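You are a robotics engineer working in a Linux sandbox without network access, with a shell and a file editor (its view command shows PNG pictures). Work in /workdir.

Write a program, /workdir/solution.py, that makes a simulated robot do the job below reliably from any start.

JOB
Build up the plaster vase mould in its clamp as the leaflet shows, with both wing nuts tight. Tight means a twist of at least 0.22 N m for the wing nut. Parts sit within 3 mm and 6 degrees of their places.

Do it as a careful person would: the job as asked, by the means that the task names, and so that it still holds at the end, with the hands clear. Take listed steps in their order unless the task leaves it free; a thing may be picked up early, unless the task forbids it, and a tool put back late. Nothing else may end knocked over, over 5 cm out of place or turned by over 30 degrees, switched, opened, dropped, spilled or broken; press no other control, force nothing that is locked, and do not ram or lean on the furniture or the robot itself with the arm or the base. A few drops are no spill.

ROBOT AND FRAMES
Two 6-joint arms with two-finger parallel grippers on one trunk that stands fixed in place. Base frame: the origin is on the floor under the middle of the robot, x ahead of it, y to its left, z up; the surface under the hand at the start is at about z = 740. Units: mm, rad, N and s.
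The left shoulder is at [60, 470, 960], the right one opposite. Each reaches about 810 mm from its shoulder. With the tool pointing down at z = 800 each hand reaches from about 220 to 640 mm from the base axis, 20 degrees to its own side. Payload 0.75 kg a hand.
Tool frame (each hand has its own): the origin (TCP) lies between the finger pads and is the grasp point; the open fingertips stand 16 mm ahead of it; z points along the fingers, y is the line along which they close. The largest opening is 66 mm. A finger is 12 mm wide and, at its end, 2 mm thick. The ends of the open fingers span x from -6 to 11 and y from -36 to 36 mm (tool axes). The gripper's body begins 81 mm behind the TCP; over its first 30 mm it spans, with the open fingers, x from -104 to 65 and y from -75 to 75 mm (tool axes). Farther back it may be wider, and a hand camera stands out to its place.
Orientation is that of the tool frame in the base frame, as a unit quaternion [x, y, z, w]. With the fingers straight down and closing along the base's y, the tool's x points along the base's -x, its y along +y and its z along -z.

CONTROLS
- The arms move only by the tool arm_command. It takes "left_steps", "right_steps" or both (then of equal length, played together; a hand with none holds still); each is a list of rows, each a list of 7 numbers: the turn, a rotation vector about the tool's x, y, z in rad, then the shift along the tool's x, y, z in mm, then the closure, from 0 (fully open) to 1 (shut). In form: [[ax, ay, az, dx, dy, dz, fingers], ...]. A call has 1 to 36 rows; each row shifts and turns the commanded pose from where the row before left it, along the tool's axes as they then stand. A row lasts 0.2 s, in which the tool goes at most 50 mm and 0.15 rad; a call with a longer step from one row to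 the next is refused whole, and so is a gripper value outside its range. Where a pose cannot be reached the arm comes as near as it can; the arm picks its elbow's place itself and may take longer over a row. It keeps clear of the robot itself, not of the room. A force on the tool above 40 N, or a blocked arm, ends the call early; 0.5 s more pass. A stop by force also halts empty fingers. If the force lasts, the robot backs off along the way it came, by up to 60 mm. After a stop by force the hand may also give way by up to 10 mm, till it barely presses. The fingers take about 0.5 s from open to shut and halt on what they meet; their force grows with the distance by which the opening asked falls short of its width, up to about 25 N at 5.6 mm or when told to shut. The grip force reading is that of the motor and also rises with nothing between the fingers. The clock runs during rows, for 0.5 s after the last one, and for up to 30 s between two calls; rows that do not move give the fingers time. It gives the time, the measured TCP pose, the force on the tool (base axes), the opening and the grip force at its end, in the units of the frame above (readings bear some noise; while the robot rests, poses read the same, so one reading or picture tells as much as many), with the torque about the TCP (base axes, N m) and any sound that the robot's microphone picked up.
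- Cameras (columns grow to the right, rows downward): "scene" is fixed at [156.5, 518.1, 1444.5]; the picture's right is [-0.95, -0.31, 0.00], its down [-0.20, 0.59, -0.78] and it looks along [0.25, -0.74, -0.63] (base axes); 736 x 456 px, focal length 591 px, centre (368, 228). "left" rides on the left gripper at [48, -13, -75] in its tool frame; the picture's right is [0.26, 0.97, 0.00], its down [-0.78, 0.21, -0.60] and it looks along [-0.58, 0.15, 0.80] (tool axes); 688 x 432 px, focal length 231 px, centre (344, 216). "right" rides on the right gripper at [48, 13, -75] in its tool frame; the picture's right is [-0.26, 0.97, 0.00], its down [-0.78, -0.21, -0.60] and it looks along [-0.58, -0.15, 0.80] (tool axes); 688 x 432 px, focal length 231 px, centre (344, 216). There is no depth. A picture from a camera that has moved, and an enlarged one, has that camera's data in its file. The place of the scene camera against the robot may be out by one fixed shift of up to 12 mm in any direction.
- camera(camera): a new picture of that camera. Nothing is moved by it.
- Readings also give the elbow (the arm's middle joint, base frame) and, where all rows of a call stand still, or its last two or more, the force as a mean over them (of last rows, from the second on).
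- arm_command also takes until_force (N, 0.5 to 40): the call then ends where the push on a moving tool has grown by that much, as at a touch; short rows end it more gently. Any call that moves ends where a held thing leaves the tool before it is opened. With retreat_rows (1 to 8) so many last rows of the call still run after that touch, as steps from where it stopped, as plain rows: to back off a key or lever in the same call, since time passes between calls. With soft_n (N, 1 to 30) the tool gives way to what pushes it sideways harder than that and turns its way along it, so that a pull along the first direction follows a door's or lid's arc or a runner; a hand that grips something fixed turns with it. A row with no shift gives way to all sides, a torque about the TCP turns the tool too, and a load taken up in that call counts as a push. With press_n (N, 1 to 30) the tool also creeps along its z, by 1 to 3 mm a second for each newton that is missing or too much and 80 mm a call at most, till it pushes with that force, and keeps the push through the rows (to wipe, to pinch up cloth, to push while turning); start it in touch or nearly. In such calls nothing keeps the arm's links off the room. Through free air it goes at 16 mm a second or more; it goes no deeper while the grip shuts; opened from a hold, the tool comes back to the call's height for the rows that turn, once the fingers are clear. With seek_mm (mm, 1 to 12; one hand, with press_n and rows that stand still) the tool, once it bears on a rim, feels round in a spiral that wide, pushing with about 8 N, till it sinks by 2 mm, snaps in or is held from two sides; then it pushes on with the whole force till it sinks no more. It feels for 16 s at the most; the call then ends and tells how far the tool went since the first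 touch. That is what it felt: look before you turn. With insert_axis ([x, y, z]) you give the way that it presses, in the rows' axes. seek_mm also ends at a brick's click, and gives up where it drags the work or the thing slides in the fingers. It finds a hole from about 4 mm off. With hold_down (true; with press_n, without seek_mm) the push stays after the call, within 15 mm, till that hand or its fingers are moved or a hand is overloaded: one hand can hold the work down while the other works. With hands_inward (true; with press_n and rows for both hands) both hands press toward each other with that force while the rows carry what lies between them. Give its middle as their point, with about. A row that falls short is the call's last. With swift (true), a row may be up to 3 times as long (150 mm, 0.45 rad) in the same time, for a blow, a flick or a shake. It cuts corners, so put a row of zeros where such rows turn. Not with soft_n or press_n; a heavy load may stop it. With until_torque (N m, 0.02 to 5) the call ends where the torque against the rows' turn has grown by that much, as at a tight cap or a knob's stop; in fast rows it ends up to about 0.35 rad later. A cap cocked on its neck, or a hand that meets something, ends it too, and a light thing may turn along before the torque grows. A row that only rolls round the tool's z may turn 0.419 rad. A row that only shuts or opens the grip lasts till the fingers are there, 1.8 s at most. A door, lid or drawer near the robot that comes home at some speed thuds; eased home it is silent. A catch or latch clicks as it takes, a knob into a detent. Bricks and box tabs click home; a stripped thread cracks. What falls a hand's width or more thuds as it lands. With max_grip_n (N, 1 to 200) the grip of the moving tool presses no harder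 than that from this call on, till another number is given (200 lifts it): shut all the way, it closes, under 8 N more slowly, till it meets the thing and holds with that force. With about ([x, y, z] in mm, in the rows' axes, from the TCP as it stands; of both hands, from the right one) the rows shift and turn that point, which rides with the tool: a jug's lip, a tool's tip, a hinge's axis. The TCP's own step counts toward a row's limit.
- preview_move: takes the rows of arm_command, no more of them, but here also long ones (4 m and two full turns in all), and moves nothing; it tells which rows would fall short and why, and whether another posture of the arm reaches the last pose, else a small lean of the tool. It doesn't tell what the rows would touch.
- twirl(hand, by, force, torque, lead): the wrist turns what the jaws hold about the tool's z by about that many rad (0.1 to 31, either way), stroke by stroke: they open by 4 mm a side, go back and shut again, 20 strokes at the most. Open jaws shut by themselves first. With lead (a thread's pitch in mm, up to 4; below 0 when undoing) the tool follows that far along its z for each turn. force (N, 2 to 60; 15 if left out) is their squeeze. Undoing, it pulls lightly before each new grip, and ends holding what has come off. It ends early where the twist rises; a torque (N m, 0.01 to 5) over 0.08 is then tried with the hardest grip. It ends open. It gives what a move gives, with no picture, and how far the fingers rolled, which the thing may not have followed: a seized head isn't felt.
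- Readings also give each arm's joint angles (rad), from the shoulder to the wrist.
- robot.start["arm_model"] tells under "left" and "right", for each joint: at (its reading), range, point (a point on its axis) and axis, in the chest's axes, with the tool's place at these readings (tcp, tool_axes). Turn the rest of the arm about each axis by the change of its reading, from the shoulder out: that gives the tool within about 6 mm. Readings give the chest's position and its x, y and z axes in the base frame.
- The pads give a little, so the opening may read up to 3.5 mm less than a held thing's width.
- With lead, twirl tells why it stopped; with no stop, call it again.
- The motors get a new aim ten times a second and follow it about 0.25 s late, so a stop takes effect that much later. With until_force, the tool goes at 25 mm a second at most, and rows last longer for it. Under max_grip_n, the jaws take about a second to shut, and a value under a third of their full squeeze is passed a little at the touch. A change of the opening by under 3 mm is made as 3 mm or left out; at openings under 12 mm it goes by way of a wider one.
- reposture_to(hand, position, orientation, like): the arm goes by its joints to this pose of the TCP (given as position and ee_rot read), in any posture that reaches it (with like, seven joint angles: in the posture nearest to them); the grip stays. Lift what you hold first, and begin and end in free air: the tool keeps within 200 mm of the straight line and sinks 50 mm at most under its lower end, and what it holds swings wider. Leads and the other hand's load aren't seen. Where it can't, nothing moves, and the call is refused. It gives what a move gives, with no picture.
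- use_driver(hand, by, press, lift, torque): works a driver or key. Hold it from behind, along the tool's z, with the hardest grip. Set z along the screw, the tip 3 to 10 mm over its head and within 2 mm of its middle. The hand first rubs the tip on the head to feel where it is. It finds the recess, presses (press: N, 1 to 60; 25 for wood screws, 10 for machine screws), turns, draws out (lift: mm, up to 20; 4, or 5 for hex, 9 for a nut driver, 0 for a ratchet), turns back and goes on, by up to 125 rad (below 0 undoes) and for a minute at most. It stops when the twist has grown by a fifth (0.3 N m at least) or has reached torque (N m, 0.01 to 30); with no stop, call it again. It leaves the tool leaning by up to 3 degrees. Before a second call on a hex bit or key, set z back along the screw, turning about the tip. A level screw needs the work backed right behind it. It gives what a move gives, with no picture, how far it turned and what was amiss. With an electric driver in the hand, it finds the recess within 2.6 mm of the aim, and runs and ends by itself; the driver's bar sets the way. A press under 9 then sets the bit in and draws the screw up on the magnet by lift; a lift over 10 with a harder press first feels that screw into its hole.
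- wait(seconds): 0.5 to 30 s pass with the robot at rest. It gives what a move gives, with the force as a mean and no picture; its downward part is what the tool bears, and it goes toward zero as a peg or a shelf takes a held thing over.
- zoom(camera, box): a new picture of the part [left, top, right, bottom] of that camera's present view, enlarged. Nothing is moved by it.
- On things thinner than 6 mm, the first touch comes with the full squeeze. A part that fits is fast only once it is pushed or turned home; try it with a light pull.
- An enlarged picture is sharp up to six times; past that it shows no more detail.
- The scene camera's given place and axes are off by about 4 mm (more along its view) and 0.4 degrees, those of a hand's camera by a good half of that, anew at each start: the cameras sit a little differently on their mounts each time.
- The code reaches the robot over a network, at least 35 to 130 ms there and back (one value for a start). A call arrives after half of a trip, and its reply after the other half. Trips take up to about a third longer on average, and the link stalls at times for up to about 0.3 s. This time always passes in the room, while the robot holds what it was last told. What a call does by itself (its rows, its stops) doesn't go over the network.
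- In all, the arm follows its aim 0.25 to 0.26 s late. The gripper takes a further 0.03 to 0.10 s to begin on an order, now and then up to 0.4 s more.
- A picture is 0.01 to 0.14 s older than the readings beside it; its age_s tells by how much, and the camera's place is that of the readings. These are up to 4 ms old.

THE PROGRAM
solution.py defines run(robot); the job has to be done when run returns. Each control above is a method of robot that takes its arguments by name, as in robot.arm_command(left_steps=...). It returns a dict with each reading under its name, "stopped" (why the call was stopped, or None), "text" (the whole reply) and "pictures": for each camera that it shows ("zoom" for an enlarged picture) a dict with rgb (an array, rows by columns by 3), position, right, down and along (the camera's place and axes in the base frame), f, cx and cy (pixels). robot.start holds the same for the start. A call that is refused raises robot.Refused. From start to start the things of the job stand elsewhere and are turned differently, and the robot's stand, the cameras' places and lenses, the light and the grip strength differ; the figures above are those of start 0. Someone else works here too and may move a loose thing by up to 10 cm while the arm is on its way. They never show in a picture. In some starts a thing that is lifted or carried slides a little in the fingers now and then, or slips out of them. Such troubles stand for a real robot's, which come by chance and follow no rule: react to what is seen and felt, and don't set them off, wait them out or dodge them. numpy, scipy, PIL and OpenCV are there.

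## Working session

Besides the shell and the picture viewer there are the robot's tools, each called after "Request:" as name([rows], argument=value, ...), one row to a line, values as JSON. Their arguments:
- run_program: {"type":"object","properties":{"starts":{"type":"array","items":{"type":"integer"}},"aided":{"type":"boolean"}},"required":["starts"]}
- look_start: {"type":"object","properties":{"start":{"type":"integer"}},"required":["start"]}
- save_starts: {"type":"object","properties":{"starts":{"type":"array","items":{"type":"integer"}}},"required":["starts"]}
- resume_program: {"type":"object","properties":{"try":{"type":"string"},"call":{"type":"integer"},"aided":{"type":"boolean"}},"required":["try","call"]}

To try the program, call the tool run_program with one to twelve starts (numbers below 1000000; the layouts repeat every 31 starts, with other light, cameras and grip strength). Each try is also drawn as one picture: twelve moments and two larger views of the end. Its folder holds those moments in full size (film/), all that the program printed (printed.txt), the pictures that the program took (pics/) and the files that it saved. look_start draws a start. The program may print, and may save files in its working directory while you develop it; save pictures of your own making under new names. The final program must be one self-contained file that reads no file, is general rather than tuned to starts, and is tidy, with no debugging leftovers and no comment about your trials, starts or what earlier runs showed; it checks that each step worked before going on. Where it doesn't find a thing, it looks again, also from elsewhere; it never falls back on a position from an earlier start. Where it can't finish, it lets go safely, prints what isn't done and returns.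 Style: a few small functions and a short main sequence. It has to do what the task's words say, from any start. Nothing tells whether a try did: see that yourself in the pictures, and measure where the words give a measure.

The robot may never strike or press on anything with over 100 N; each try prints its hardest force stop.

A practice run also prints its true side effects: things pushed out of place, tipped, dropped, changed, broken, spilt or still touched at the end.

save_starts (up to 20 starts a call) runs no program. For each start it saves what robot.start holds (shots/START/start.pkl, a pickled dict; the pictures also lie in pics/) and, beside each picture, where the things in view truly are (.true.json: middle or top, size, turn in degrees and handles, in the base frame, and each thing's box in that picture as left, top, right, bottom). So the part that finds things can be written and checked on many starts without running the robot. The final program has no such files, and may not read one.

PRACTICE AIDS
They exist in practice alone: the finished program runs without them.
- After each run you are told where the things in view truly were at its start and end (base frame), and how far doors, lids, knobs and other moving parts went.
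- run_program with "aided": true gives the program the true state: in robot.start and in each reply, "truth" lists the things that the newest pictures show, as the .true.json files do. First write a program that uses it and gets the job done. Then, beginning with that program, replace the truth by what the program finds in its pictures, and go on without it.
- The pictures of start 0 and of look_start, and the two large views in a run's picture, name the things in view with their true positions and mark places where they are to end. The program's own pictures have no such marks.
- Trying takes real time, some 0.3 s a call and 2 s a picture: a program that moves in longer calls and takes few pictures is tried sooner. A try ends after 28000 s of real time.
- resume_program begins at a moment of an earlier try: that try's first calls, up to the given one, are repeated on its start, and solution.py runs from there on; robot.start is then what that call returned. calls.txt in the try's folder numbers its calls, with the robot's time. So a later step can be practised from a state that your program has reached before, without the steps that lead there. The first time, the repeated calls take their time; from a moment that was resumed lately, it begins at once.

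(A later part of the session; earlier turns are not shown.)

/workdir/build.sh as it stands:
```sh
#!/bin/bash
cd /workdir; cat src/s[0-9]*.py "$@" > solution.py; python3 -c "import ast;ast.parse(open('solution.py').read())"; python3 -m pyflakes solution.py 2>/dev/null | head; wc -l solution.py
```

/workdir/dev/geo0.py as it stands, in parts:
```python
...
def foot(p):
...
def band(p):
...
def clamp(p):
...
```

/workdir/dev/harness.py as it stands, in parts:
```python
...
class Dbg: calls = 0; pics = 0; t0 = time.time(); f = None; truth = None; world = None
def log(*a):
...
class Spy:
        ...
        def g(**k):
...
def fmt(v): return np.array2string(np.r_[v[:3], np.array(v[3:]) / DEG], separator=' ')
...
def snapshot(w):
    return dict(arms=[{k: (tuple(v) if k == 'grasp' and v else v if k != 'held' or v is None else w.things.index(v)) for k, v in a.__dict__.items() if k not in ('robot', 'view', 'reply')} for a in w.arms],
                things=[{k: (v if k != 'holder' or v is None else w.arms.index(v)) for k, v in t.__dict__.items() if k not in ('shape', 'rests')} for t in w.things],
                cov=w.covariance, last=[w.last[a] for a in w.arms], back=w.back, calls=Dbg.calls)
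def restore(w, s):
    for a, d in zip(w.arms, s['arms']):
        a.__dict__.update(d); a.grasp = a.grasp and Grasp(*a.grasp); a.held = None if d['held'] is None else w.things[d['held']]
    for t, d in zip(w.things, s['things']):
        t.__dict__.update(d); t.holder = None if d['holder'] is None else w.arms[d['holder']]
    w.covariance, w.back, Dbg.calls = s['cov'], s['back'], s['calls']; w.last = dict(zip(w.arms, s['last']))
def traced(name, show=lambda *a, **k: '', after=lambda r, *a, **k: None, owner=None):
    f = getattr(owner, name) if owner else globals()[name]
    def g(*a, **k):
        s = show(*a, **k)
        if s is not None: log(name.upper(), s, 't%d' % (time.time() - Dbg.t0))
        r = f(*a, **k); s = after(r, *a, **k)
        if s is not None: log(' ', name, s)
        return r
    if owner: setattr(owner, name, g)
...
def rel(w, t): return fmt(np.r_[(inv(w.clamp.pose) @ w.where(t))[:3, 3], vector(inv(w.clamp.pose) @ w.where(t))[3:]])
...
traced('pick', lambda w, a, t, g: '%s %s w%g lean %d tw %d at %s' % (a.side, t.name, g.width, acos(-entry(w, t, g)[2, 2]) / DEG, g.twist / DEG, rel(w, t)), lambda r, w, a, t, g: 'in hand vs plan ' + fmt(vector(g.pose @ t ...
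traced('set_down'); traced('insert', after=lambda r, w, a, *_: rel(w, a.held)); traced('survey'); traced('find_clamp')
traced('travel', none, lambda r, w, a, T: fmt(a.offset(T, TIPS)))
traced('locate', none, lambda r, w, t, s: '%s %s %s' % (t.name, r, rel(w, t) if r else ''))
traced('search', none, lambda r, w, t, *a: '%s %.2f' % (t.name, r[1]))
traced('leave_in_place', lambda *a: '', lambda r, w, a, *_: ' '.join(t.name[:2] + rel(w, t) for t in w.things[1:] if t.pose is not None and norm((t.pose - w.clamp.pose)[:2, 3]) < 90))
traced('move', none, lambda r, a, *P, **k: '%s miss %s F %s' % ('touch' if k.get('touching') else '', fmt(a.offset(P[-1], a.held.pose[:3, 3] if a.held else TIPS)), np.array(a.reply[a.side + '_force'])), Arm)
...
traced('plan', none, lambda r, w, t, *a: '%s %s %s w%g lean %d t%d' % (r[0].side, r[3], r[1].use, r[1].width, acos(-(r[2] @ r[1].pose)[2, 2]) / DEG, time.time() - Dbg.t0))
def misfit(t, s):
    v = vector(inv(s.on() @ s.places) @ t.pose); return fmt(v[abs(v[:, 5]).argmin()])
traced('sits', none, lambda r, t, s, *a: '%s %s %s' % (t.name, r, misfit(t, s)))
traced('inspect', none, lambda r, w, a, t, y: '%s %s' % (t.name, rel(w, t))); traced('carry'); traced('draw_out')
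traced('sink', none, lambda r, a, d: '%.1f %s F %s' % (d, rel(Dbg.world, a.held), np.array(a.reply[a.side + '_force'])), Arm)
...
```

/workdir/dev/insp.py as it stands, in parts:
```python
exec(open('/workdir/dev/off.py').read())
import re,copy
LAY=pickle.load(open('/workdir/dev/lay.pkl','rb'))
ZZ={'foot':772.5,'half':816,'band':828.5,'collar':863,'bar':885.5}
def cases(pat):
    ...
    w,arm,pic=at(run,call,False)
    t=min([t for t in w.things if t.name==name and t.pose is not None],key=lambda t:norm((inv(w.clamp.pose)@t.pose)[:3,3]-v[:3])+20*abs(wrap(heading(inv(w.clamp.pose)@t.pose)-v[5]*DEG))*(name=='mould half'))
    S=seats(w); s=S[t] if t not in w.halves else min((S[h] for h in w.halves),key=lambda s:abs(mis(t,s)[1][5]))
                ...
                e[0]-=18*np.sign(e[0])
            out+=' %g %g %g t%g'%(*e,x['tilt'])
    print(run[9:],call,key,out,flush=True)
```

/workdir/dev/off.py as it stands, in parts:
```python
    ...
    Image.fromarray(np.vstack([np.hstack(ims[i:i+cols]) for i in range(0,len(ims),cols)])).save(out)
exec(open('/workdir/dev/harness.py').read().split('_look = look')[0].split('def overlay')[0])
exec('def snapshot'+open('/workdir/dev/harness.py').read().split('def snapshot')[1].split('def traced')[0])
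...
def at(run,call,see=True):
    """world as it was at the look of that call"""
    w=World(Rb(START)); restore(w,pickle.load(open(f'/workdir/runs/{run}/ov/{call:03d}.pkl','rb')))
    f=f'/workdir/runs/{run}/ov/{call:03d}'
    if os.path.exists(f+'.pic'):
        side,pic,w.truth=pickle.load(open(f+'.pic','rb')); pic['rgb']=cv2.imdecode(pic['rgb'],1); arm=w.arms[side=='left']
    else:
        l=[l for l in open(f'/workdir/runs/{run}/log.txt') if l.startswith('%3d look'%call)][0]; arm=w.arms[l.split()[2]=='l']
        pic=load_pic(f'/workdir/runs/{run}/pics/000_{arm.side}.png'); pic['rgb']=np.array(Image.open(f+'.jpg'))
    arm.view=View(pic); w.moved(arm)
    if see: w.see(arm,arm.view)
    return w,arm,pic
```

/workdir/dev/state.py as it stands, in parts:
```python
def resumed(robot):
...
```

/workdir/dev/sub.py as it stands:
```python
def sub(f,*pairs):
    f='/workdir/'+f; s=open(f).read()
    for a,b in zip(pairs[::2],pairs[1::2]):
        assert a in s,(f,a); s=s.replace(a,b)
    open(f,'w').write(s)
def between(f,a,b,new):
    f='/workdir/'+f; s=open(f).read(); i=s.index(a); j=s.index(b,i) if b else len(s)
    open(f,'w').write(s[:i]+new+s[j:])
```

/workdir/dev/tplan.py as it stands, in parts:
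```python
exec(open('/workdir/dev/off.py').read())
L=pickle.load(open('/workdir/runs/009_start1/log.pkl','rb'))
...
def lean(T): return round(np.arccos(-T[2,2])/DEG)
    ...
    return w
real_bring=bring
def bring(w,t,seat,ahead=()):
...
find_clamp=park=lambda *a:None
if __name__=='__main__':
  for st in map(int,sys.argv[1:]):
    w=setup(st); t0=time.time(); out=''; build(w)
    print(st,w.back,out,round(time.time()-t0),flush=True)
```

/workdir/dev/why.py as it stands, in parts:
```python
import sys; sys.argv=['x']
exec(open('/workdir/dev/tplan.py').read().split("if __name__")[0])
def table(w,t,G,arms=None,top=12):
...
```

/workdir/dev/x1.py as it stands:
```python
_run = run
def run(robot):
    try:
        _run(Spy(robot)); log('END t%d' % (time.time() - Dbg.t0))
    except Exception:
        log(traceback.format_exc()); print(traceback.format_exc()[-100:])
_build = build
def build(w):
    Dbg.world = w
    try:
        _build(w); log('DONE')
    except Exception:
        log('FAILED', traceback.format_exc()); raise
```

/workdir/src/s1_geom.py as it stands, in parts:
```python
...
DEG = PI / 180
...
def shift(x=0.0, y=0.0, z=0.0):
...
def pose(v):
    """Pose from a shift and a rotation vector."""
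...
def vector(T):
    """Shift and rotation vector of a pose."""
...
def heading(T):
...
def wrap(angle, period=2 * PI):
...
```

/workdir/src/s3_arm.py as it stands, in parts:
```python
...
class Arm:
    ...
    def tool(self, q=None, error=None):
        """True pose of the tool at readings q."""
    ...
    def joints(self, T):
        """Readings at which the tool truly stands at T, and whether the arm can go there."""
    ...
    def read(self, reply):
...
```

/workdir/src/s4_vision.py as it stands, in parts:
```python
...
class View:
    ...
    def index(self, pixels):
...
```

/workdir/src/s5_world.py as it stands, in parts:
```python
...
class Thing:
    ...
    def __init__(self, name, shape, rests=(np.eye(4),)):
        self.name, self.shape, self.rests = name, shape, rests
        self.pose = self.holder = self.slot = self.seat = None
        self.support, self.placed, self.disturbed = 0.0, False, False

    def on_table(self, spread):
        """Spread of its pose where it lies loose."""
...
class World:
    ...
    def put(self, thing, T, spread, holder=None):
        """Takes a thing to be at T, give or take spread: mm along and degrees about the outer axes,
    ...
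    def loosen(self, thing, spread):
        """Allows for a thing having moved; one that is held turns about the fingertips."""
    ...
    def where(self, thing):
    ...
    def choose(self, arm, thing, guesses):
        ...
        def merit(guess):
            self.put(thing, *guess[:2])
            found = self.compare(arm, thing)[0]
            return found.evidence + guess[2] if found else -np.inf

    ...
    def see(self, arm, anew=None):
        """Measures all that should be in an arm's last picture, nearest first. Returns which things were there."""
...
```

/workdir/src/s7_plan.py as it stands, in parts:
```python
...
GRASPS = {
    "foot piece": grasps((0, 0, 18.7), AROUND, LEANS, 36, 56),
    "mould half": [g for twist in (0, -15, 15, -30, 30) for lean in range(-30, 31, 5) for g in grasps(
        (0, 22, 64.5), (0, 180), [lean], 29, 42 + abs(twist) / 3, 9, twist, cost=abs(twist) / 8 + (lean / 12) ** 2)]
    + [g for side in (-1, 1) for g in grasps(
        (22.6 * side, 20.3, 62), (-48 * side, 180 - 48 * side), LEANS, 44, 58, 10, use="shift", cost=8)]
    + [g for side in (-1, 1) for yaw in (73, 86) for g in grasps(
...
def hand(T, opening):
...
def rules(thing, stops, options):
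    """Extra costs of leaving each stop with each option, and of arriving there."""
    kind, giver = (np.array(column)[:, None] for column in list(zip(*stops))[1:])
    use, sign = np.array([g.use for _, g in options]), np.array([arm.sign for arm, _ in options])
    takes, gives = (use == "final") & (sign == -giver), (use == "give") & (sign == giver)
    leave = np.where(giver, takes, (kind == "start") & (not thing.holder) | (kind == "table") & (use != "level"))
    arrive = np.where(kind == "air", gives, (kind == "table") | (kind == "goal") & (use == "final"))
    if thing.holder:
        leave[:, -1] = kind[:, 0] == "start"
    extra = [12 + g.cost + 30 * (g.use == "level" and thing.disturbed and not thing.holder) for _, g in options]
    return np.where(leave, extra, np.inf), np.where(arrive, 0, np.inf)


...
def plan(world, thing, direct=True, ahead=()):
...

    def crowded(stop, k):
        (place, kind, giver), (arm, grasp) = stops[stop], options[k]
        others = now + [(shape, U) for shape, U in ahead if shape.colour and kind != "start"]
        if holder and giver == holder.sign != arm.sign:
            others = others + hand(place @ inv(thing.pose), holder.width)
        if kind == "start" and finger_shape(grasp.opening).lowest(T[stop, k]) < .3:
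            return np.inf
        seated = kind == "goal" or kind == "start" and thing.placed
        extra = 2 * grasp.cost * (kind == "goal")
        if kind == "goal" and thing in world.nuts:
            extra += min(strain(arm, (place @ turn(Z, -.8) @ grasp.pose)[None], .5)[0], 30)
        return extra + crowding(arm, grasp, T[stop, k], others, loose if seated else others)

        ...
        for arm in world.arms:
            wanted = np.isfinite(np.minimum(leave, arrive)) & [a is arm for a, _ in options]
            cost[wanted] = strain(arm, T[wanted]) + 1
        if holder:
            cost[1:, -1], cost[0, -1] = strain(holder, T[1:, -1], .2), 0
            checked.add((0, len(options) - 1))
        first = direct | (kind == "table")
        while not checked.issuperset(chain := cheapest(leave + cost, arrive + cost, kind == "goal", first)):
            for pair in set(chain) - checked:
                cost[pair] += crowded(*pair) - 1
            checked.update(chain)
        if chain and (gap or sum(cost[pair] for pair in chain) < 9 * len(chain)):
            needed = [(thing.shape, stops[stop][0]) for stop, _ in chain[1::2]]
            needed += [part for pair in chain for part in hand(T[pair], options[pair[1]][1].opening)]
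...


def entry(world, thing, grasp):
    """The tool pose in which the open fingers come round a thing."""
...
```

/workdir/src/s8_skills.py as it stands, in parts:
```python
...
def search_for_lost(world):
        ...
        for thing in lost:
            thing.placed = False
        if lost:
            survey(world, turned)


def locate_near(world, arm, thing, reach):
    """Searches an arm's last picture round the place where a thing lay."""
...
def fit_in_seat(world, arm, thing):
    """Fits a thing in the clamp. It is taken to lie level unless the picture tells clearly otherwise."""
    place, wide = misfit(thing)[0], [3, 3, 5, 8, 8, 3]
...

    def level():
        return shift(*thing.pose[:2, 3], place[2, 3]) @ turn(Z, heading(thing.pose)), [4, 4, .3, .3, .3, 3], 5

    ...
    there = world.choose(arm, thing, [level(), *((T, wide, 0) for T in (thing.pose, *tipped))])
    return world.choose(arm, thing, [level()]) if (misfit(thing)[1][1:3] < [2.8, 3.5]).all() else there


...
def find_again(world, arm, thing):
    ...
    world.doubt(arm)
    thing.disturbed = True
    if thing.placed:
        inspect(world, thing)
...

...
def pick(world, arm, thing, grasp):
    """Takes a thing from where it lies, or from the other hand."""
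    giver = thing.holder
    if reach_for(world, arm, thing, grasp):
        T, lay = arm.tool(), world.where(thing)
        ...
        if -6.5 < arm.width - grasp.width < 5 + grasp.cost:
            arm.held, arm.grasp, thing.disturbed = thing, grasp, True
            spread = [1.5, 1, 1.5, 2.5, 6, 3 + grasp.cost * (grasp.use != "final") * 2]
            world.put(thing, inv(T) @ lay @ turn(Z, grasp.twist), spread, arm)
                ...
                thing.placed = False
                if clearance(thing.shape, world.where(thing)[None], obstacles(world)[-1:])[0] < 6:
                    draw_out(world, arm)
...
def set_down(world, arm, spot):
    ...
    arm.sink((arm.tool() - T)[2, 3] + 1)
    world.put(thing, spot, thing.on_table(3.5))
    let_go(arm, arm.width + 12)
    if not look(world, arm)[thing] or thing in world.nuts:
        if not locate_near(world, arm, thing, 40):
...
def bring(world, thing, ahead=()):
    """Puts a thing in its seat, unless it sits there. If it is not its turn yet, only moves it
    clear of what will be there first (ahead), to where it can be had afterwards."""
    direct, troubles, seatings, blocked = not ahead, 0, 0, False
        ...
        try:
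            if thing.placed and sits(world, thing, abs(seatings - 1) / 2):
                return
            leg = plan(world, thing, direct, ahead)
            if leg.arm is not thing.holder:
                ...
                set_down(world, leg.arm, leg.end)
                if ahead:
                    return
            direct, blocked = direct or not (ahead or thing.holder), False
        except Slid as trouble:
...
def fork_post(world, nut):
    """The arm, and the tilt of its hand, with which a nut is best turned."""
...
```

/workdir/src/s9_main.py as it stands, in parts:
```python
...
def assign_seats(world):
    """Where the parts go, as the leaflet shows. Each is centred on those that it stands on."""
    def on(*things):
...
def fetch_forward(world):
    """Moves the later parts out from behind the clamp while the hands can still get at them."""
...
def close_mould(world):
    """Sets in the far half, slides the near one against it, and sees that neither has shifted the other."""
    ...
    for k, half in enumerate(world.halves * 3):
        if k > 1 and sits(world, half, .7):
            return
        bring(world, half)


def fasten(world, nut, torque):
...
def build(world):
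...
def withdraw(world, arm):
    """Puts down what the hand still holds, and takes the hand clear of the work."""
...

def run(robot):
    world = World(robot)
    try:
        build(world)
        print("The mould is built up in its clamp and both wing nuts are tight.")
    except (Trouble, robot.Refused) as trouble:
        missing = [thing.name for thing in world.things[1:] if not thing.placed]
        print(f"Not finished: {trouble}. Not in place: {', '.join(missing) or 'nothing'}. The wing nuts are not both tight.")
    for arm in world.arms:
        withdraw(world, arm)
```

```bash
cd /workdir && python3 - <<'E'
exec(open('dev/sub.py').read())
f='src/s8_skills.py'
sub(f,'''            arm.held, arm.grasp, thing.disturbed = thing, grasp, True
''','''            arm.held, arm.grasp, thing.disturbed, thing.placed = thing, grasp, True, False
''','''    giver = thing.holder
''','''    giver, placed = thing.holder, thing.placed
''','''                thing.placed = False
                if clearance''','''                if clearance''',
'''    thing.disturbed = True
    world.loosen(thing, thing.on_table(5))''','''    thing.disturbed, thing.placed = True, placed
    world.loosen(thing, thing.on_table(5))''',
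'''    """Puts a thing in its seat, unless it sits there. If it is not its turn yet, only moves it
    clear of what will be there first (ahead), to where it can be had afterwards."""''',
'''    """Puts a thing in its seat, unless it sits there; returns how often it was set in. If it is not its turn
    yet, only moves it clear of what will be there first (ahead), to where it can be had afterwards."""''',
'''abs(seatings - 1) / 2):
                return
''','''abs(seatings - 1) / 2):
                return seatings
''','''                if ahead:
                    return
''','''                if ahead:
                    return 0
''')
sub('src/s9_main.py','''        if k > 1 and sits(world, half, .7):
            return
        bring(world, half)
''','''        if not bring(world, half) and k > 1:
            return
''')
f='dev/harness.py'
sub(f,"if k not in ('shape', 'rests')}","if k not in ('shape', 'rests', 'seat')}",
"back=w.back, calls=Dbg.calls)","back=w.back, calls=Dbg.calls, order=[w.things.index(t) for t in w.halves + w.nuts])",
"w.last = dict(zip(w.arms, s['last']))","""w.last = dict(zip(w.arms, s['last']))
    order = s.get('order')
    if not order:
        far = lambda t: t.placed and not t.holder and t.pose is not None and t.pose[0, 3] - w.clamp.pose[0, 3] + 20 * t.pose[0, 1]
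        order = sorted([4, 5], key=lambda i: -(far(w.things[i]) or 0)) + sorted([7, 8], key=lambda i: w.things[i].placed and w.things[i].pose[1, 3] - w.clamp.pose[1, 3])
    keep = [t.pose for t in w.things]
    for k, i in enumerate(order): w.things[i].pose = shift(-k, k)
    assign_seats(w)
    for t, p in zip(w.things, keep): t.pose = p""",
"traced('insert', after=lambda r, w, a, *_: rel(w, a.held))","traced('insert'); traced('put_aside'); traced('make_room')",
"lambda r, w, t, s: '%s %s %s' % (t.name, r, rel","lambda r, w, t, *s: '%s %s %s' % (t.name, r, rel",
"traced('leave_in_place', lambda *a: '', lambda","traced('leave_in_place', lambda w, a: rel(w, a.held), lambda",
"""def misfit(t, s):
    v = vector(inv(s.on() @ s.places) @ t.pose); return fmt(v[abs(v[:, 5]).argmin()])
traced('sits', none, lambda r, t, s, *a: '%s %s %s' % (t.name, r, misfit(t, s)))
traced('inspect', none, lambda r, w, a, t, y: '%s %s' % (t.name, rel(w, t)))""",
"""traced('sits', none, lambda r, w, t, *a: '%s %s %s' % (t.name, r, misfit(t)[1]))
traced('inspect', none, lambda r, w, t, *y: '%s %s %s s%.2f' % (t.name, rel(w, t), misfit(t)[1], t.support))""")
sub('dev/off.py','w.see(arm,arm.view)','w.see(arm)')
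open('dev/x5.py','w').write('''def run(robot):
    w = resumed(robot)
    try:
        if not w.foot.placed: fetch_forward(w); bring(w, w.foot)
        if not any(h.placed or h.holder for h in w.halves): fetch_forward(w)
        if not w.band.placed and not w.band.holder: close_mould(w)
        for thing in w.band, w.collar, w.bar:
            if not thing.placed: bring(w, thing)
        for nut in w.nuts:
            if not nut.placed or nut.pose[2, 3] > 894.9: fasten(w, nut, .4)
        log('DONE t%d' % (time.time() - Dbg.t0)); print('DONE')
    except Exception:
        log('FAILED', traceback.format_exc()); print(traceback.format_exc()[-100:])
    for arm in w.arms: withdraw(w, arm)
''')
between('dev/tplan.py','real_bring=bring','if __name__','''def pick(w,arm,t,g):
    global out
    E=entry(w,t,g); out+=' %s%d'%(arm.side[0],lean(E))+('t%d'%(g.twist/DEG) if g.twist else '')+({11:'h',14:'H',32:'D',44:'C',26:'S'}.get(g.width,''))+'o'*(t is w.band and g.cost>0)
    if t.holder: t.holder.held=None
    arm.q=arm.joints(E if not t.holder else shift(z=35)@E)[0]; t.pose=inv(g.pose); t.holder=arm; arm.held=t; arm.grasp=g; arm.width=g.width; t.disturbed=True
def end(w,arm,T,s):
    global out
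    t=arm.held; out+='/%d'%lean(T@arm.grasp.pose)+s
    if s=='A': arm.q=arm.joints(T@arm.grasp.pose)[0]; return
    t.pose=T; t.holder=arm.held=None; t.placed=s==''
def carry(w,a,T): end(w,a,T,'A')
def insert(w,a,T): end(w,a,T,'')
def set_down(w,a,T): end(w,a,T,'T' if T[2,2]>.9 else 'L')
def sits(*a): return True
def note(t):
    global out
    out+=' !'+str(t)[:12]
real_bring,real_room=bring,make_room
def bring(w,t,ahead=()):
    global out
    if not t.placed: out+='|'+'*'*bool(ahead)+t.name[:2]
    return real_bring(w,t,ahead)
def make_room(w,t):
    global search_for_lost
    P=t.pose
    def search_for_lost(w):
        if t.pose is None: t.pose=P
    real_room(w,t)
def screw(w,n,tq):
    global out
    a,t=fork_post(w,n); out+=' s%s%d'%(a.side[0],round(np.arccos(t[2,2])/DEG)); return True
find_clamp=park=lambda *a:None
''')
sub('dev/tplan.py',"out=''; build(w)","""out=''
    try: build(w)
    except Trouble as e: out+=' FAIL '+str(e)""")
E
./build.sh; export OMP_NUM_THREADS=1 OPENBLAS_NUM_THREADS=1; (timeout 560 python3 dev/tplan.py 7 0 1 2 3 4 5 6 8 9 > /tmp/p0 2>&1 & timeout 560 python3 dev/tplan.py 10 11 12 13 14 15 16 17 18 19 > /tmp/p1 2>&1; wait); cat /tmp/p0 /tmp/p1
```

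```text
1749 solution.py
7 145 |fo !found no way|*ba l0/0T r21/21T l7/7|mo l15t-29/15|mo l5/5|ba r10/10T l10/10|co l14/14|ba l16/16|wi l7h/7L l0h/0L l0h/0L l0h/0L l0h/0L l0h/0L l0h/0L l0h/0L l0h/0L l0h/0L l0h/0L l0h/0L l0h/0L l0h/0L l0h/0L l0h/0L l0h/0L l0h/0L l0h/0L l0h/0L FAIL the wing nut does not get to its place 235
0 148 |*wi r21h/21L|fo r0/0|mo l15/15T r10/10|mo l14C/14T r10/10|ba r10/10|co r14/14|ba r0/0|wi l0h/45A r33/12 sr0|wi r7h/48A l34/12T r12/12 sr8 sr0 34
1 136 |*wi r21H/21L|fo r7/7|mo l20t-14/20T r10/10|mo r42C/42T r5/5|ba r10/10|co r21/21|ba r16/16|wi l21h/45A r34/12 sr2|wi l0h/0L r0h/0L r0h/0L r0h/0L r0h/0L r0h/0L r0h/0L r0h/0L r0h/0L r0h/0L r0h/0L r0h/0L r0h/0L r0h/0L r0h/0L r0h/0L r0h/0L r0h/0L r0h/0L r0h/0L FAIL the wing nut does not get to its place 223
2 172 |*wi r42D/42L|fo r7/7|mo l25t-29/25|mo l15/15|ba r10/10|co l21/21|ba r16/16|wi l0h/45A r33/12 sr2|wi l21h/49A r41/4T l12/12 sl8 sr2 64
10 141 |fo r42/42|mo l5t-14/5T l25/25|mo l15/15|ba r20/20|co l21/21|ba l28/28|wi l14D/14L l0h/45A r33/12 sr14|wi l42/48T l12/12 sl8 sr14 54
11 136 |fo r0/0|mo r20/20T r10/10|mo l15/15|ba r10/10|co l21/21|ba r12/12|wi r7h/45A l37/8T r0/0 sr2|wi l0h/45A r37/8T l12/12 sl8 sr2 51
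12 151 |*wi r14/14L|*wi r21H/21L|fo r0/0|mo l0/0T r36S/36T r10/10|mo r25/25|ba r10/10|co r28/28|ba r20/20|wi l0h/45A r33/12 sr2|wi l0h/0L r0h/0L r0h/0L r0h/0L r0h/0L r0h/0L r0h/0L r0h/0L r0h/0L r0h/0L r0h/0L r0h/0L r0h/0L r0h/0L r0h/0L r0h/0L r0h/0L r0h/0L r0h/0L r0h/0L FAIL the wing nut does not get to its place 185
13 176 |*wi r21h/21L|fo r0/0|mo r35C/35T r10/10|mo l15/15|ba r10/10|co l21/21|ba r16/16|wi r0h/0L l0h/45A r33/12 sr2|wi r0h/45A l37/8 sl8 sr2 35
14 142 |*wi r21/21L|*wi l14D/14L|fo r0/0|mo l0/0T r25/25T r5/5|mo l25/25|ba r10/10|co r21/21|ba r16/16|wi l0h/45A r33/12 sr0|wi l7h/45A r29/16 sl16 sr0 26
15 136 |fo r7/7T r35/35|mo l25t-14/25|mo l15/15|ba r25/25|co l21/21|ba l24/24|wi r42/48T r16/16 sr14|wi l42/48T l12/12 sl8 sr14 31
16 146 |*wi l35D/35L|fo r7/7T r42/42|mo l0/0|mo l0/0|ba r35/35|co l7/7|ba l8/8|wi r21h/21L l0h/45A r29/16 sr14|wi r21h/45A l41/4 sl0 sr14 48
17 163 |fo r7/7|mo l42S/42T r15t29/15|mo l10/10T r28C/28T r5/5|ba r10/10|co r42/42|ba r20/20|wi r0h/0L l0h/45A r37/8 sr4|wi l0h/45A r37/8T r28/28 sr24 sr4 98
```

```bash
cd /workdir && python3 - <<'E'
exec(open('dev/sub.py').read())
f='src/s7_plan.py'
sub(f,'(lean / 12) ** 2','(lean / 15) ** 2','LEANS, 44, 58, 10, use="shift", cost=8)','LEANS, 44, 58, 10, use="shift", cost=12)',
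'''    def crowded(stop, k):
        (place, kind, giver), (arm, grasp) = stops[stop], options[k]
        others = now + [(shape, U) for shape, U in ahead if shape.colour and kind != "start"]
        if holder and giver == holder.sign != arm.sign:
            others = others + hand(place @ inv(thing.pose), holder.width)
''','''    def crowded(stop, k, k_before):
        (place, kind, giver), (arm, grasp) = stops[stop], options[k]
        others = now + [(shape, U) for shape, U in ahead if shape.colour and kind != "start"]
        if giver == -arm.sign:
            others += hand(T[stop, k_before], options[k_before][1].width)
''',
'''        extra = 2 * grasp.cost * (kind == "goal")
''','''        extra = 2 * grasp.cost * (kind == "goal" and thing is not world.halves[0])
''',
'''            for pair in set(chain) - checked:
                cost[pair] += crowded(*pair) - 1
''','''            for pair, before in zip(chain, [(0, -1), *chain]):
                cost[pair] += 0 if pair in checked else crowded(*pair, before[1]) - 1
''',
'np.where(arrive, 0, np.inf)','np.where(arrive, 6 * thing.relays * (kind == "table"), np.inf)')
sub('src/s5_world.py','self.support, self.placed, self.disturbed = 0.0, False, False','self.support, self.relays, self.placed, self.disturbed = 0.0, 0, False, False')
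sub('src/s8_skills.py','3 + grasp.cost * (grasp.use != "final") * 2]','3 + min(16, 2 * grasp.cost) * (grasp.use != "final")]',
'''    world.put(thing, spot, thing.on_table(3.5))
''','''    world.put(thing, spot, thing.on_table(3.5))
    thing.relays += 1
''')
sub('dev/tplan.py',"t.placed=s==''","t.placed=s==''; t.relays+=s!=''")
E
./build.sh; export OMP_NUM_THREADS=1 OPENBLAS_NUM_THREADS=1; (timeout 570 python3 dev/tplan.py 7 0 1 2 3 4 5 6 8 9 > /tmp/p0 2>&1 & timeout 570 python3 dev/tplan.py 10 11 12 13 14 15 16 17 18 19 > /tmp/p1 2>&1; wait); cat /tmp/p0 /tmp/p1
```

```text
1750 solution.py
7 145 |fo !found no way|*ba l0/0T r21/21T l7/7|mo l15t-29/15|mo l5/5|ba r10/10T l10/10|co l14/14|ba l16/16|wi l7h/45A r33/12T r28/28 sr22|wi l50/40T l4/4 sl4 sr22 116
0 148 |*wi r21h/21L|fo r0/0|mo l15/15T r10/10|mo l20t-29/20T r10/10|ba r10/10|co r14/14|ba r0/0|wi l0h/45A r33/12 sr0|wi l7h/45A r37/8 sr8 sr0 29
1 136 |*wi r21H/21L|fo r7/7|mo l20t-14/20T r15/15|mo r42S/42T r5/5|ba r10/10|co r21/21|ba r16/16|wi l21h/45A r34/12 sr2|wi l0h/45A r33/12T r28/28 sl22 sr2 100
2 172 |*wi r42D/42L|fo r7/7|mo l25t-29/25|mo l15/15|ba r10/10|co l21/21|ba r16/16|wi l7h/48A r34/12 sr2|wi l21h/21L r0h/45A l37/8 sl8 sr2 39
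3 136 |fo r7/7|mo l15/15T r30/30|mo l0/0T r25/25|ba r10/10|co l42/42|ba r16/16|wi l0h/45A r33/12 sr2|wi r42/48T l28/28 sl22 sr2 35
4 136 |fo r0/0|mo l25t-14/25|mo l15/15|ba r10/10|co l21/21|ba r12/12|wi l21h/45A r34/12 sr2|wi l45/45T l12/12 sl8 sr2 23
5 146 |*co l14/14T|*wi l35D/35L|fo r7/7|mo l25/25|mo l15t14/15|ba r10/10|co l21/21|ba r16/16|wi l0h/45A r33/12 sr2|wi l7h/7L r0h/45A l37/8 sl8 sr2 97
6 153 |*wi r28H/28L|*wi l35D/35L|fo r7/7|mo l5/5T r30/30|mo r5/5|ba r10/10|co l42/42|ba r16/16|wi l0h/45A r33/12 sr2|wi l0h/45A r33/12T r28/28 sl22 sr2 55
8 143 |*wi r14h/14L|fo r7/7|mo l25/25T r25/25|mo r15/15|ba r10/10|co r14/14|ba r16/16|wi r42/48T r4/4 sr2|wi r0h/45A l33/12T l28/28 sl22 sr2 57
10 141 |fo r42/42|mo l10t-14/10T l25/25|mo l15/15|ba r20/20|co l21/21|ba l28/28|wi l14D/14L l0h/45A r33/12 sr14|wi l42/48T l12/12 sl8 sr14 58
11 136 |fo r0/0|mo r20/20T r15/15|mo l15/15|ba r10/10|co l21/21|ba r12/12|wi r7h/45A l37/8T r0/0 sr2|wi l42/48T l12/12 sl8 sr2 49
12 151 |*wi r14/14L|*wi r21H/21L|fo r0/0|mo l0/0T r36S/36T r10/10|mo r25/25|ba r10/10|co r28/28|ba r20/20|wi l0h/45A r33/12 sr2|wi l0h/45A r33/12T r28/28 sl22 sr2 75
13 176 |*wi r21h/21L|fo r0/0|mo l30t29/30|mo l15/15|ba r10/10|co l21/21|ba r16/16|wi r0h/0L l0h/45A r33/12 sr2|wi r0h/45A l37/8 sl8 sr2 33
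14 142 |*wi r21/21L|*wi l14D/14L|fo r0/0|mo l0/0T r25/25T r5/5|mo l25/25|ba r10/10|co r21/21|ba r16/16|wi l0h/45A r33/12 sr0|wi r0h/45A l29/16 sl16 sr0 53
15 136 |fo r7/7T r35/35|mo l25t-14/25|mo l15/15|ba r25/25|co l21/21|ba l24/24|wi r42/48T r16/16 sr14|wi l42/48T l12/12 sl8 sr14 42
16 146 |*wi l35D/35L|fo r7/7T r42/42|mo l0/0|mo l0/0|ba r35/35|co l7/7|ba l8/8|wi l0h/45A r29/16 sr14|wi r21h/45A l41/4 sl0 sr14 51
17 163 |fo r7/7|mo l42S/42T r30/30|mo l0t14/0T r30t14/30|ba r10/10|co r42/42|ba r20/20|wi r0h/0L l0h/45A r37/8 sr4|wi r42/48T r28/28 sr24 sr4 58
18 152 |*co r14/14T|fo r7/7|mo l25/25T r35C/35T r0/0|mo r10t-14/10|ba r10/10|co r7/7|ba r0/0|wi r0h/0L l0h/45A r33/12 sr0|wi l0h/45A r37/8 sr8 sr0 35
19 136 |fo r7/7T r35/35|mo l25t-29/25|mo l15/15|ba l20/20|co l21/21|ba l28/28|wi r42/48T r16/16 sr14|wi r0h/45A l37/8 sl8 sr14 31
```

```bash
cd /workdir && cat > dev/insp2.py <<'E'
exec(open('/workdir/dev/insp.py').read().split("if __name__")[0])
np.set_printoptions(precision=1)
for n,(run,call,name,v) in enumerate(cases('024_*')):
    if n%2!=int(sys.argv[1]): continue
    for k in range(2 if name=='mould half' else 1):
        w,arm,pic=at(run,call,False)
        ts=[t for t in w.things if t.name==name and t.placed and t.pose is not None]
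        if k>=len(ts): continue
        t=ts[k]
        if name=='mould half' and abs(wrap(heading(t.pose)-heading(misfit(t)[0])))>1: w.halves[0].seat,w.halves[1].seat=w.halves[1].seat,w.halves[0].seat
        th=t.pose; w.put(t,th,[3,3,5,8,8,3]); w.see(arm); t.pose=th; ok=fit_in_seat(w,arm,t); m=misfit(t)[1]
        d=(t.pose@shift(*t.shape.middle))[:2,3]-w.clamp.pose[:2,3]; out=''
        key=[k for k in ZZ if k in name][0]; c=LAY[int(run.split('start')[1])%31][0]; bad=False
        for x in w.truth:
            if key in x['name'] and 'square' not in x['name'] and np.hypot(*(np.array(x['centre'][:2])-c))<40:
                e=np.array(x['centre'])-[*c,ZZ[key]]
                if key=='half':
                    if np.sign(e[0])!=np.sign(d[0]): continue
                    e[0]-=18*np.sign(e[0])
                out+=' %g %g %g t%g'%(*e,x['tilt']); bad=norm(e)>2.9 or x['tilt']>3
        good=ok and (m<[t.seat.tolerance,2.8,3.5,4]).all()
        if bad or not good: print(run[9:],call,key,'PASS' if good else 'fail',m,'s%.2f'%t.support,out,'BAD'*bad,flush=True)
E
export OMP_NUM_THREADS=1 OPENBLAS_NUM_THREADS=1; (python3 dev/insp2.py 0 > /tmp/i0 2>&1 & python3 dev/insp2.py 1 > /tmp/i1 2>&1; wait); cat /tmp/i0 /tmp/i1 | sort -k3,3 -k1,1n -k2,2n | sed 's/  */ /g'
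```

```text
 ~~~~~^~~~
 ~~~~~^~~~
1 79 foot fail [3.5 7.5 3.2 0. ] s0.70 1 1 -0.5 t0 
0 217 half fail [2.2 0. 0.2 0.6] s0.85 1 0 0 t0 
0 217 half fail [2.5 9. 2.1 0.1] s0.87 0 0 0 t0 
1 302 half fail [ 1.9 10.5 2.1 0.2] s0.81 1 1 0 t0 
1 304 half fail [2.1 0. 0.2 0.2] s0.95 2 1 0 t0 
1 304 half fail [2.1 0.1 0.2 0.1] s0.86 1 1 0 t0 
1 337 half fail [ 2.3 12. 2.7 0.3] s0.84 1 1 0 t0 
 File "/workdir/dev/insp2.py", line 22, in <module>
 File "/workdir/dev/insp2.py", line 22, in <module>
TypeError: can't multiply sequence by non-int of type 'numpy.bool'
TypeError: can't multiply sequence by non-int of type 'numpy.bool'
 if bad or not good: print(run[9:],call,key,'PASS' if good else 'fail',m,'s%.2f'%t.support,out,'BAD'*bad,flush=True)
 if bad or not good: print(run[9:],call,key,'PASS' if good else 'fail',m,'s%.2f'%t.support,out,'BAD'*bad,flush=True)
Traceback (most recent call last):
Traceback (most recent call last):
```

```bash
cd /workdir && cat > dev/nutset.py <<'E'
exec(open('/workdir/dev/off.py').read())
import re
np.set_printoptions(precision=1)
for f in sorted(glob.glob('/workdir/runs/024_*/log.txt')):
    run=f.split('/')[-2]; st=0; name=''
    for l in open(f):
        if ' PICK ' in l: name=l
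        if 'SET_DOWN' in l and 'nut' in name: st=1
        elif st==1 and ' grip ' in l: st=2
        elif st==2 and ' look ' in l:
            st=0; call=int(l.split()[0]); w,arm,pic=at(run,call,False)
            t=min(w.nuts,key=lambda t:norm((t.pose-arm.tool())[:3,3])); T0=t.pose.copy(); w.put(t,T0,t.on_table(3.5)); w.see(arm); s0=t.support; T1=t.pose.copy()
            t0=time.time(); ok=locate_near(w,arm,t,40)
            x=min([x for x in w.truth if 'nut' in x['name']],key=lambda x:norm(np.array(x['centre'])-t.pose[:3,3]))
            d=lambda T:'%s t%d y%d'%((T@shift(z=10.3))[:3,3],np.arccos(T[2,2])/DEG,heading(T)/DEG)
            print(run[9:],call,'first',d(T1),'s%.2f'%s0,'| then',ok,d(t.pose),'s%.2f'%t.support,'| true',x['centre'],x['tilt'],x['yaw'],'%.1fs'%(time.time()-t0))
E
export OMP_NUM_THREADS=1 OPENBLAS_NUM_THREADS=1; python3 dev/nutset.py
```

```text
0 45 first [235.3   5.4 748. ] t90 y-29 s0.97 | then True [235.3   5.5 747.7] t92 y-30 s0.94 | true [240.0, 5.0, 748.0] 90 -29.0 2.6s
0 489 first [315.3 -20.5 750.2] t1 y-59 s0.97 | then True [315.3 -20.5 750.2] t1 y-59 s0.95 | true [319.0, -19.0, 750.0] 0 -59.0 2.5s
1 46 first [379.8  22.8 748.5] t89 y89 s0.91 | then True [379.7  22.7 748.5] t89 y89 s0.89 | true [381.0, 23.0, 748.0] 90 90.0 1.5s
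1 682 first [294.3  58.8 748.1] t90 y31 s0.83 | then True [293.6  58.4 748.2] t90 y31 s0.85 | true [296.0, 58.0, 748.0] 90 33.0 3.0s
1 702 first [298.2  56.4 748.1] t90 y32 s0.83 | then True [297.8  56.1 748. ] t91 y31 s0.88 | true [301.0, 56.0, 748.0] 90 32.0 1.5s
1 722 first [320.8 -90.8 747.5] t91 y-90 s0.88 | then True [320.7 -90.8 747.6] t91 y-90 s0.93 | true [324.0, -91.0, 748.0] 90 -90.0 1.4s
1 753 first [367.6  68.  749.9] t0 y120 s0.96 | then True [367.5  68.  750. ] t0 y-59 s0.97 | true [369.0, 70.0, 750.0] 0 120.0 2.3sTraceback (most recent call last):
  File "/workdir/dev/nutset.py", line 12, in <module>
    t=min(w.nuts,key=lambda t:norm((t.pose-arm.tool())[:3,3])); T0=t.pose.copy(); w.put(t,T0,t.on_table(3.5)); w.see(arm); s0=t.support; T1=t.pose.copy()
  File "/workdir/dev/nutset.py", line 12, in <lambda>
    t=min(w.nuts,key=lambda t:norm((t.pose-arm.tool())[:3,3])); T0=t.pose.copy(); w.put(t,T0,t.on_table(3.5)); w.see(arm); s0=t.support; T1=t.pose.copy()
                                    ~~~~~~^~~~~~~~~~~
TypeError: unsupported operand type(s) for -: 'NoneType' and 'float'
```

```bash
cd /workdir && python3 - <<'E'
exec(open('dev/sub.py').read())
sub('src/s8_skills.py','if (misfit(thing)[1][1:3] < [2.8, 3.5]).all() else there','if misfit(thing)[1][2] < 3.5 else there',
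'It is taken to lie level unless the picture tells clearly otherwise.','It is taken to lie right down in it, unless the picture shows it tipped.')
sub('dev/insp2.py',"'BAD'*bad","'BAD'*bool(bad)")
sub('dev/nutset.py',"t=min(w.nuts,","t=min([t for t in w.nuts if t.pose is not None],")
E
export OMP_NUM_THREADS=1 OPENBLAS_NUM_THREADS=1; (python3 dev/insp2.py 0 > /tmp/i0 2>&1 & python3 dev/insp2.py 1 > /tmp/i1 2>&1; wait); cat /tmp/i0 /tmp/i1 | sort -k3,3 -k1,1n -k2,2n | sed 's/  */ /g'; python3 dev/nutset.py | tail -n +8
```

```text
2 313 band fail [0.8 3.8 5.2 1.3] s0.99 -1 -1 4.5 t5 BAD
2 315 band fail [0.5 4.2 5. 1.5] s0.95 -1 -1 4.5 t5 BAD
3 364 band fail [ 4.4 15.9 25.7 1.3] s0.97 -9 1 17.5 t26 BAD
3 366 band fail [ 4.6 16.6 25.8 1.2] s0.91 -9 1 17.5 t26 BAD
17 366 band fail [ 6.6 15.6 25.9 1.5] s0.96 -7 0 17.5 t27 BAD
17 368 band fail [ 7.4 16.4 26.3 1.7] s0.93 -7 0 17.5 t27 BAD
17 491 band fail [ 8.9 15.3 27. 0.4] s0.83 -10 1 16.5 t28 BAD
17 493 band fail [ 8.4 13.4 25.3 0.4] s0.78 -10 1 16.5 t28 BAD
1 399 collar fail [2.1 0. 0.1 0. ] s0.78 2 1 0 t0 
9 112 foot fail [ 6.9 8.8 18.7 1.5] s0.69 -1 -1 -0.5 t0 
17 73 foot fail [3.5 7.2 3.6 0.1] s0.76 1 1 -0.5 t0 
0 217 half fail [2.2 0. 0.2 0.6] s0.85 1 0 0 t0 
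1 304 half fail [2.1 0. 0.2 0.2] s0.95 2 1 0 t0 
1 304 half fail [2.1 0.1 0.2 0.1] s0.86 1 1 0 t0 
1 337 half fail [2.3 0. 0. 0.5] s0.94 3 1 0 t0 BAD
1 339 half fail [2.6 0. 0.2 0.6] s0.97 3 1 0 t0 BAD
2 246 half fail [3.5 0.1 0.1 0. ] s0.88 2 -1 0 t0 
3 231 half fail [ 0.9 16.8 6.2 2.1] s0.78 1 1 0 t0 
3 231 half fail [7.4 0.1 0.2 1.2] s0.91 6 1 0 t0 BAD
3 233 half fail [3.1 0.1 0.3 0.7] s0.81 1 1 0 t0 
3 233 half fail [5.7 0.1 0.3 1. ] s0.97 6 1 0 t0 BAD
3 270 half fail [5.4 0.1 0.3 1.5] s0.83 6 1 0 t0 BAD
3 272 half fail [5.5 0. 0.3 1.2] s0.98 6 1 0 t0 BAD
8 163 half fail [ 2. 15.8 4.5 0.4] s0.83 1 1 0 t0 
17 248 half fail [9.5 0.1 0.3 0.1] s0.91 10 0 0 t0 BAD
17 250 half fail [9.8 0.1 0.3 0.2] s0.97 10 0 0 t0 BAD
16 41 first [336.7  44.1 748.4] t90 y167 s0.89 | then True [336.5  44.1 748.4] t90 y167 s0.88 | true [338.0, 45.0, 748.0] 90 168.0 0.4s
16 72 first [353.9 242.3 747.7] t90 y-6 s0.92 | then True [354.  242.6 747.5] t92 y-5 s0.97 | true [354.0, 244.0, 748.0] 90 -7.0 2.1s
17 700 first [333.    5.9 748.3] t89 y-57 s0.93 | then True [333.    5.9 748.3] t89 y-57 s0.93 | true [333.0, 9.0, 748.0] 90 -57.0 1.8s
17 918 first [343.3 -26.2 749.8] t1 y30 s0.80 | then True [343.5 -25.8 750. ] t1 y30 s0.86 | true [343.0, -25.0, 750.0] 0 31.0 2.3s
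2 43 first [226.9  36.1 748.4] t89 y-89 s1.00 | then True [227.   36.  748.5] t89 y-89 s0.99 | true [234.0, 37.0, 748.0] 90 -90.0 2.6s
2 658 first [277.4  37.3 750. ] t1 y-89 s0.99 | then True [277.4  37.4 750.1] t1 y90 s0.99 | true [285.0, 39.0, 750.0] 0 -90.0 2.6s
3 651 first [315.9 102.6 748.6] t89 y-92 s0.57 | then True [314.9 102.1 747.6] t122 y-91 s0.98 | true [314.0, 105.0, 747.0] 123 -91.0 2.4s
5 61 first [241.  -96.6 748.3] t89 y-149 s0.92 | then True [241.  -96.7 748.2] t89 y-150 s0.93 | true [245.0, -95.0, 748.0] 90 -150.0 2.8s
5 366 first [272.  -46.2 748.3] t90 y-60 s0.98 | then True [272.1 -46.5 748.3] t90 y-60 s0.97 | true [276.0, -45.0, 748.0] 90 -60.0 2.6s
5 531 first [275.6  12.4 748.3] t88 y-147 s0.88 | then True [275.2  12.2 748.2] t90 y-148 s0.91 | true [279.0, 13.0, 748.0] 90 -147.0 2.6s
8 46 first [294.3  42.8 748.2] t89 y143 s0.95 | then True [294.2  42.8 748.3] t90 y143 s0.96 | true [306.0, 41.0, 748.0] 90 144.0 2.4s
8 336 first [ 369.6 -269.9  748.1] t90 y117 s0.89 | then True [ 369.5 -270.1  748.2] t90 y117 s0.89 | true [378.0, -271.0, 748.0] 90 121.0 2.5s
9 557 first [240.8  37.2 748.6] t89 y1 s0.96 | then True [240.8  37.2 748.6] t89 y1 s0.96 | true [243.0, 38.0, 748.0] 90 2.0 2.6s
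```

```bash
cd /workdir && python3 - <<'E'
exec(open('dev/sub.py').read())
sub('src/s5_world.py','return found.evidence + guess[2] if found else -np.inf','return guess[2] - np.log(1.05 - found.support) if found else -np.inf')
sub('src/s8_skills.py','[4, 4, .3, .3, .3, 3], 5','[4, 4, .3, .3, .3, 3], .3')
E
export OMP_NUM_THREADS=1 OPENBLAS_NUM_THREADS=1; (python3 dev/insp2.py 0 > /tmp/i0 2>&1 & python3 dev/insp2.py 1 > /tmp/i1 2>&1; wait); cat /tmp/i0 /tmp/i1 | sort -k3,3 -k1,1n -k2,2n | sed 's/  */ /g'; cat > /tmp/e.py <<'E'
exec(open('/workdir/dev/off.py').read())
for run,c in (('024_start3',313),('024_start17',257),('024_start2',253),('024_start0',224),('024_start5',256)):
    c=min(k for k in [int(f[-7:-4]) for f in glob.glob(f'/workdir/runs/{run}/ov/*.pkl')] if k>=c+3)
    w,arm,pic=at(run,c,False); G=arm.grasp.pose; print(run,c,arm.held and arm.held.name,'camera outward' if G[1,0]*G[1,3]>0 else 'over band')
print([(g.cost,G[1,0]*G[1,3]>0) for g in GRASPS['band'][::7] for G in [g.pose]])
E
python3 /tmp/e.py
```

```text
2 313 band fail [0.8 3.8 5.2 1.3] s0.99 -1 -1 4.5 t5 BAD
2 315 band fail [0.5 4.2 5. 1.5] s0.95 -1 -1 4.5 t5 BAD
3 364 band fail [ 4.4 15.9 25.7 1.3] s0.97 -9 1 17.5 t26 BAD
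3 366 band fail [ 4.6 16.6 25.8 1.2] s0.91 -9 1 17.5 t26 BAD
17 366 band fail [ 6.6 15.6 25.9 1.5] s0.96 -7 0 17.5 t27 BAD
17 368 band fail [ 7.4 16.4 26.3 1.7] s0.93 -7 0 17.5 t27 BAD
17 491 band fail [11.9 0.1 0.2 0. ] s0.79 -10 1 16.5 t28 BAD
17 493 band fail [ 7.7 9.3 29.6 0.1] s0.82 -10 1 16.5 t28 BAD
1 399 collar fail [2.1 0. 0.1 0. ] s0.78 2 1 0 t0 
0 217 half fail [2.2 0. 0.2 0.6] s0.85 1 0 0 t0 
1 304 half fail [2.1 0. 0.2 0.2] s0.95 2 1 0 t0 
1 304 half fail [2.1 0.1 0.2 0.1] s0.85 1 1 0 t0 
1 337 half fail [2.3 0. 0. 0.5] s0.94 3 1 0 t0 BAD
1 339 half fail [2.6 0. 0.2 0.6] s0.97 3 1 0 t0 BAD
2 246 half fail [3.5 0.1 0.1 0. ] s0.88 2 -1 0 t0 
3 231 half fail [7.4 0.1 0.2 1.2] s0.92 6 1 0 t0 BAD
3 233 half fail [3.1 0.1 0.3 0.7] s0.81 1 1 0 t0 
3 233 half fail [5.7 0.1 0.2 1. ] s0.97 6 1 0 t0 BAD
3 270 half fail [5.4 0.1 0.3 1.5] s0.83 6 1 0 t0 BAD
3 272 half fail [5.5 0. 0.3 1.2] s0.98 6 1 0 t0 BAD
17 248 half fail [9.5 0.1 0.3 0.1] s0.91 10 0 0 t0 BAD
17 250 half fail [9.8 0.1 0.3 0.2] s0.97 10 0 0 t0 BAD
024_start3 316 band camera outward
024_start17 260 band over band
024_start2 258 band camera outward
024_start0 229 band over band
024_start5 261 band over band
[(5, np.True_), (0, np.False_), (5, np.True_), (0, np.False_)]
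```

```bash
cd /workdir && ./build.sh dev/harness.py dev/x1.py && cp -r src bak/src_027
```

```text
1858 solution.py
```

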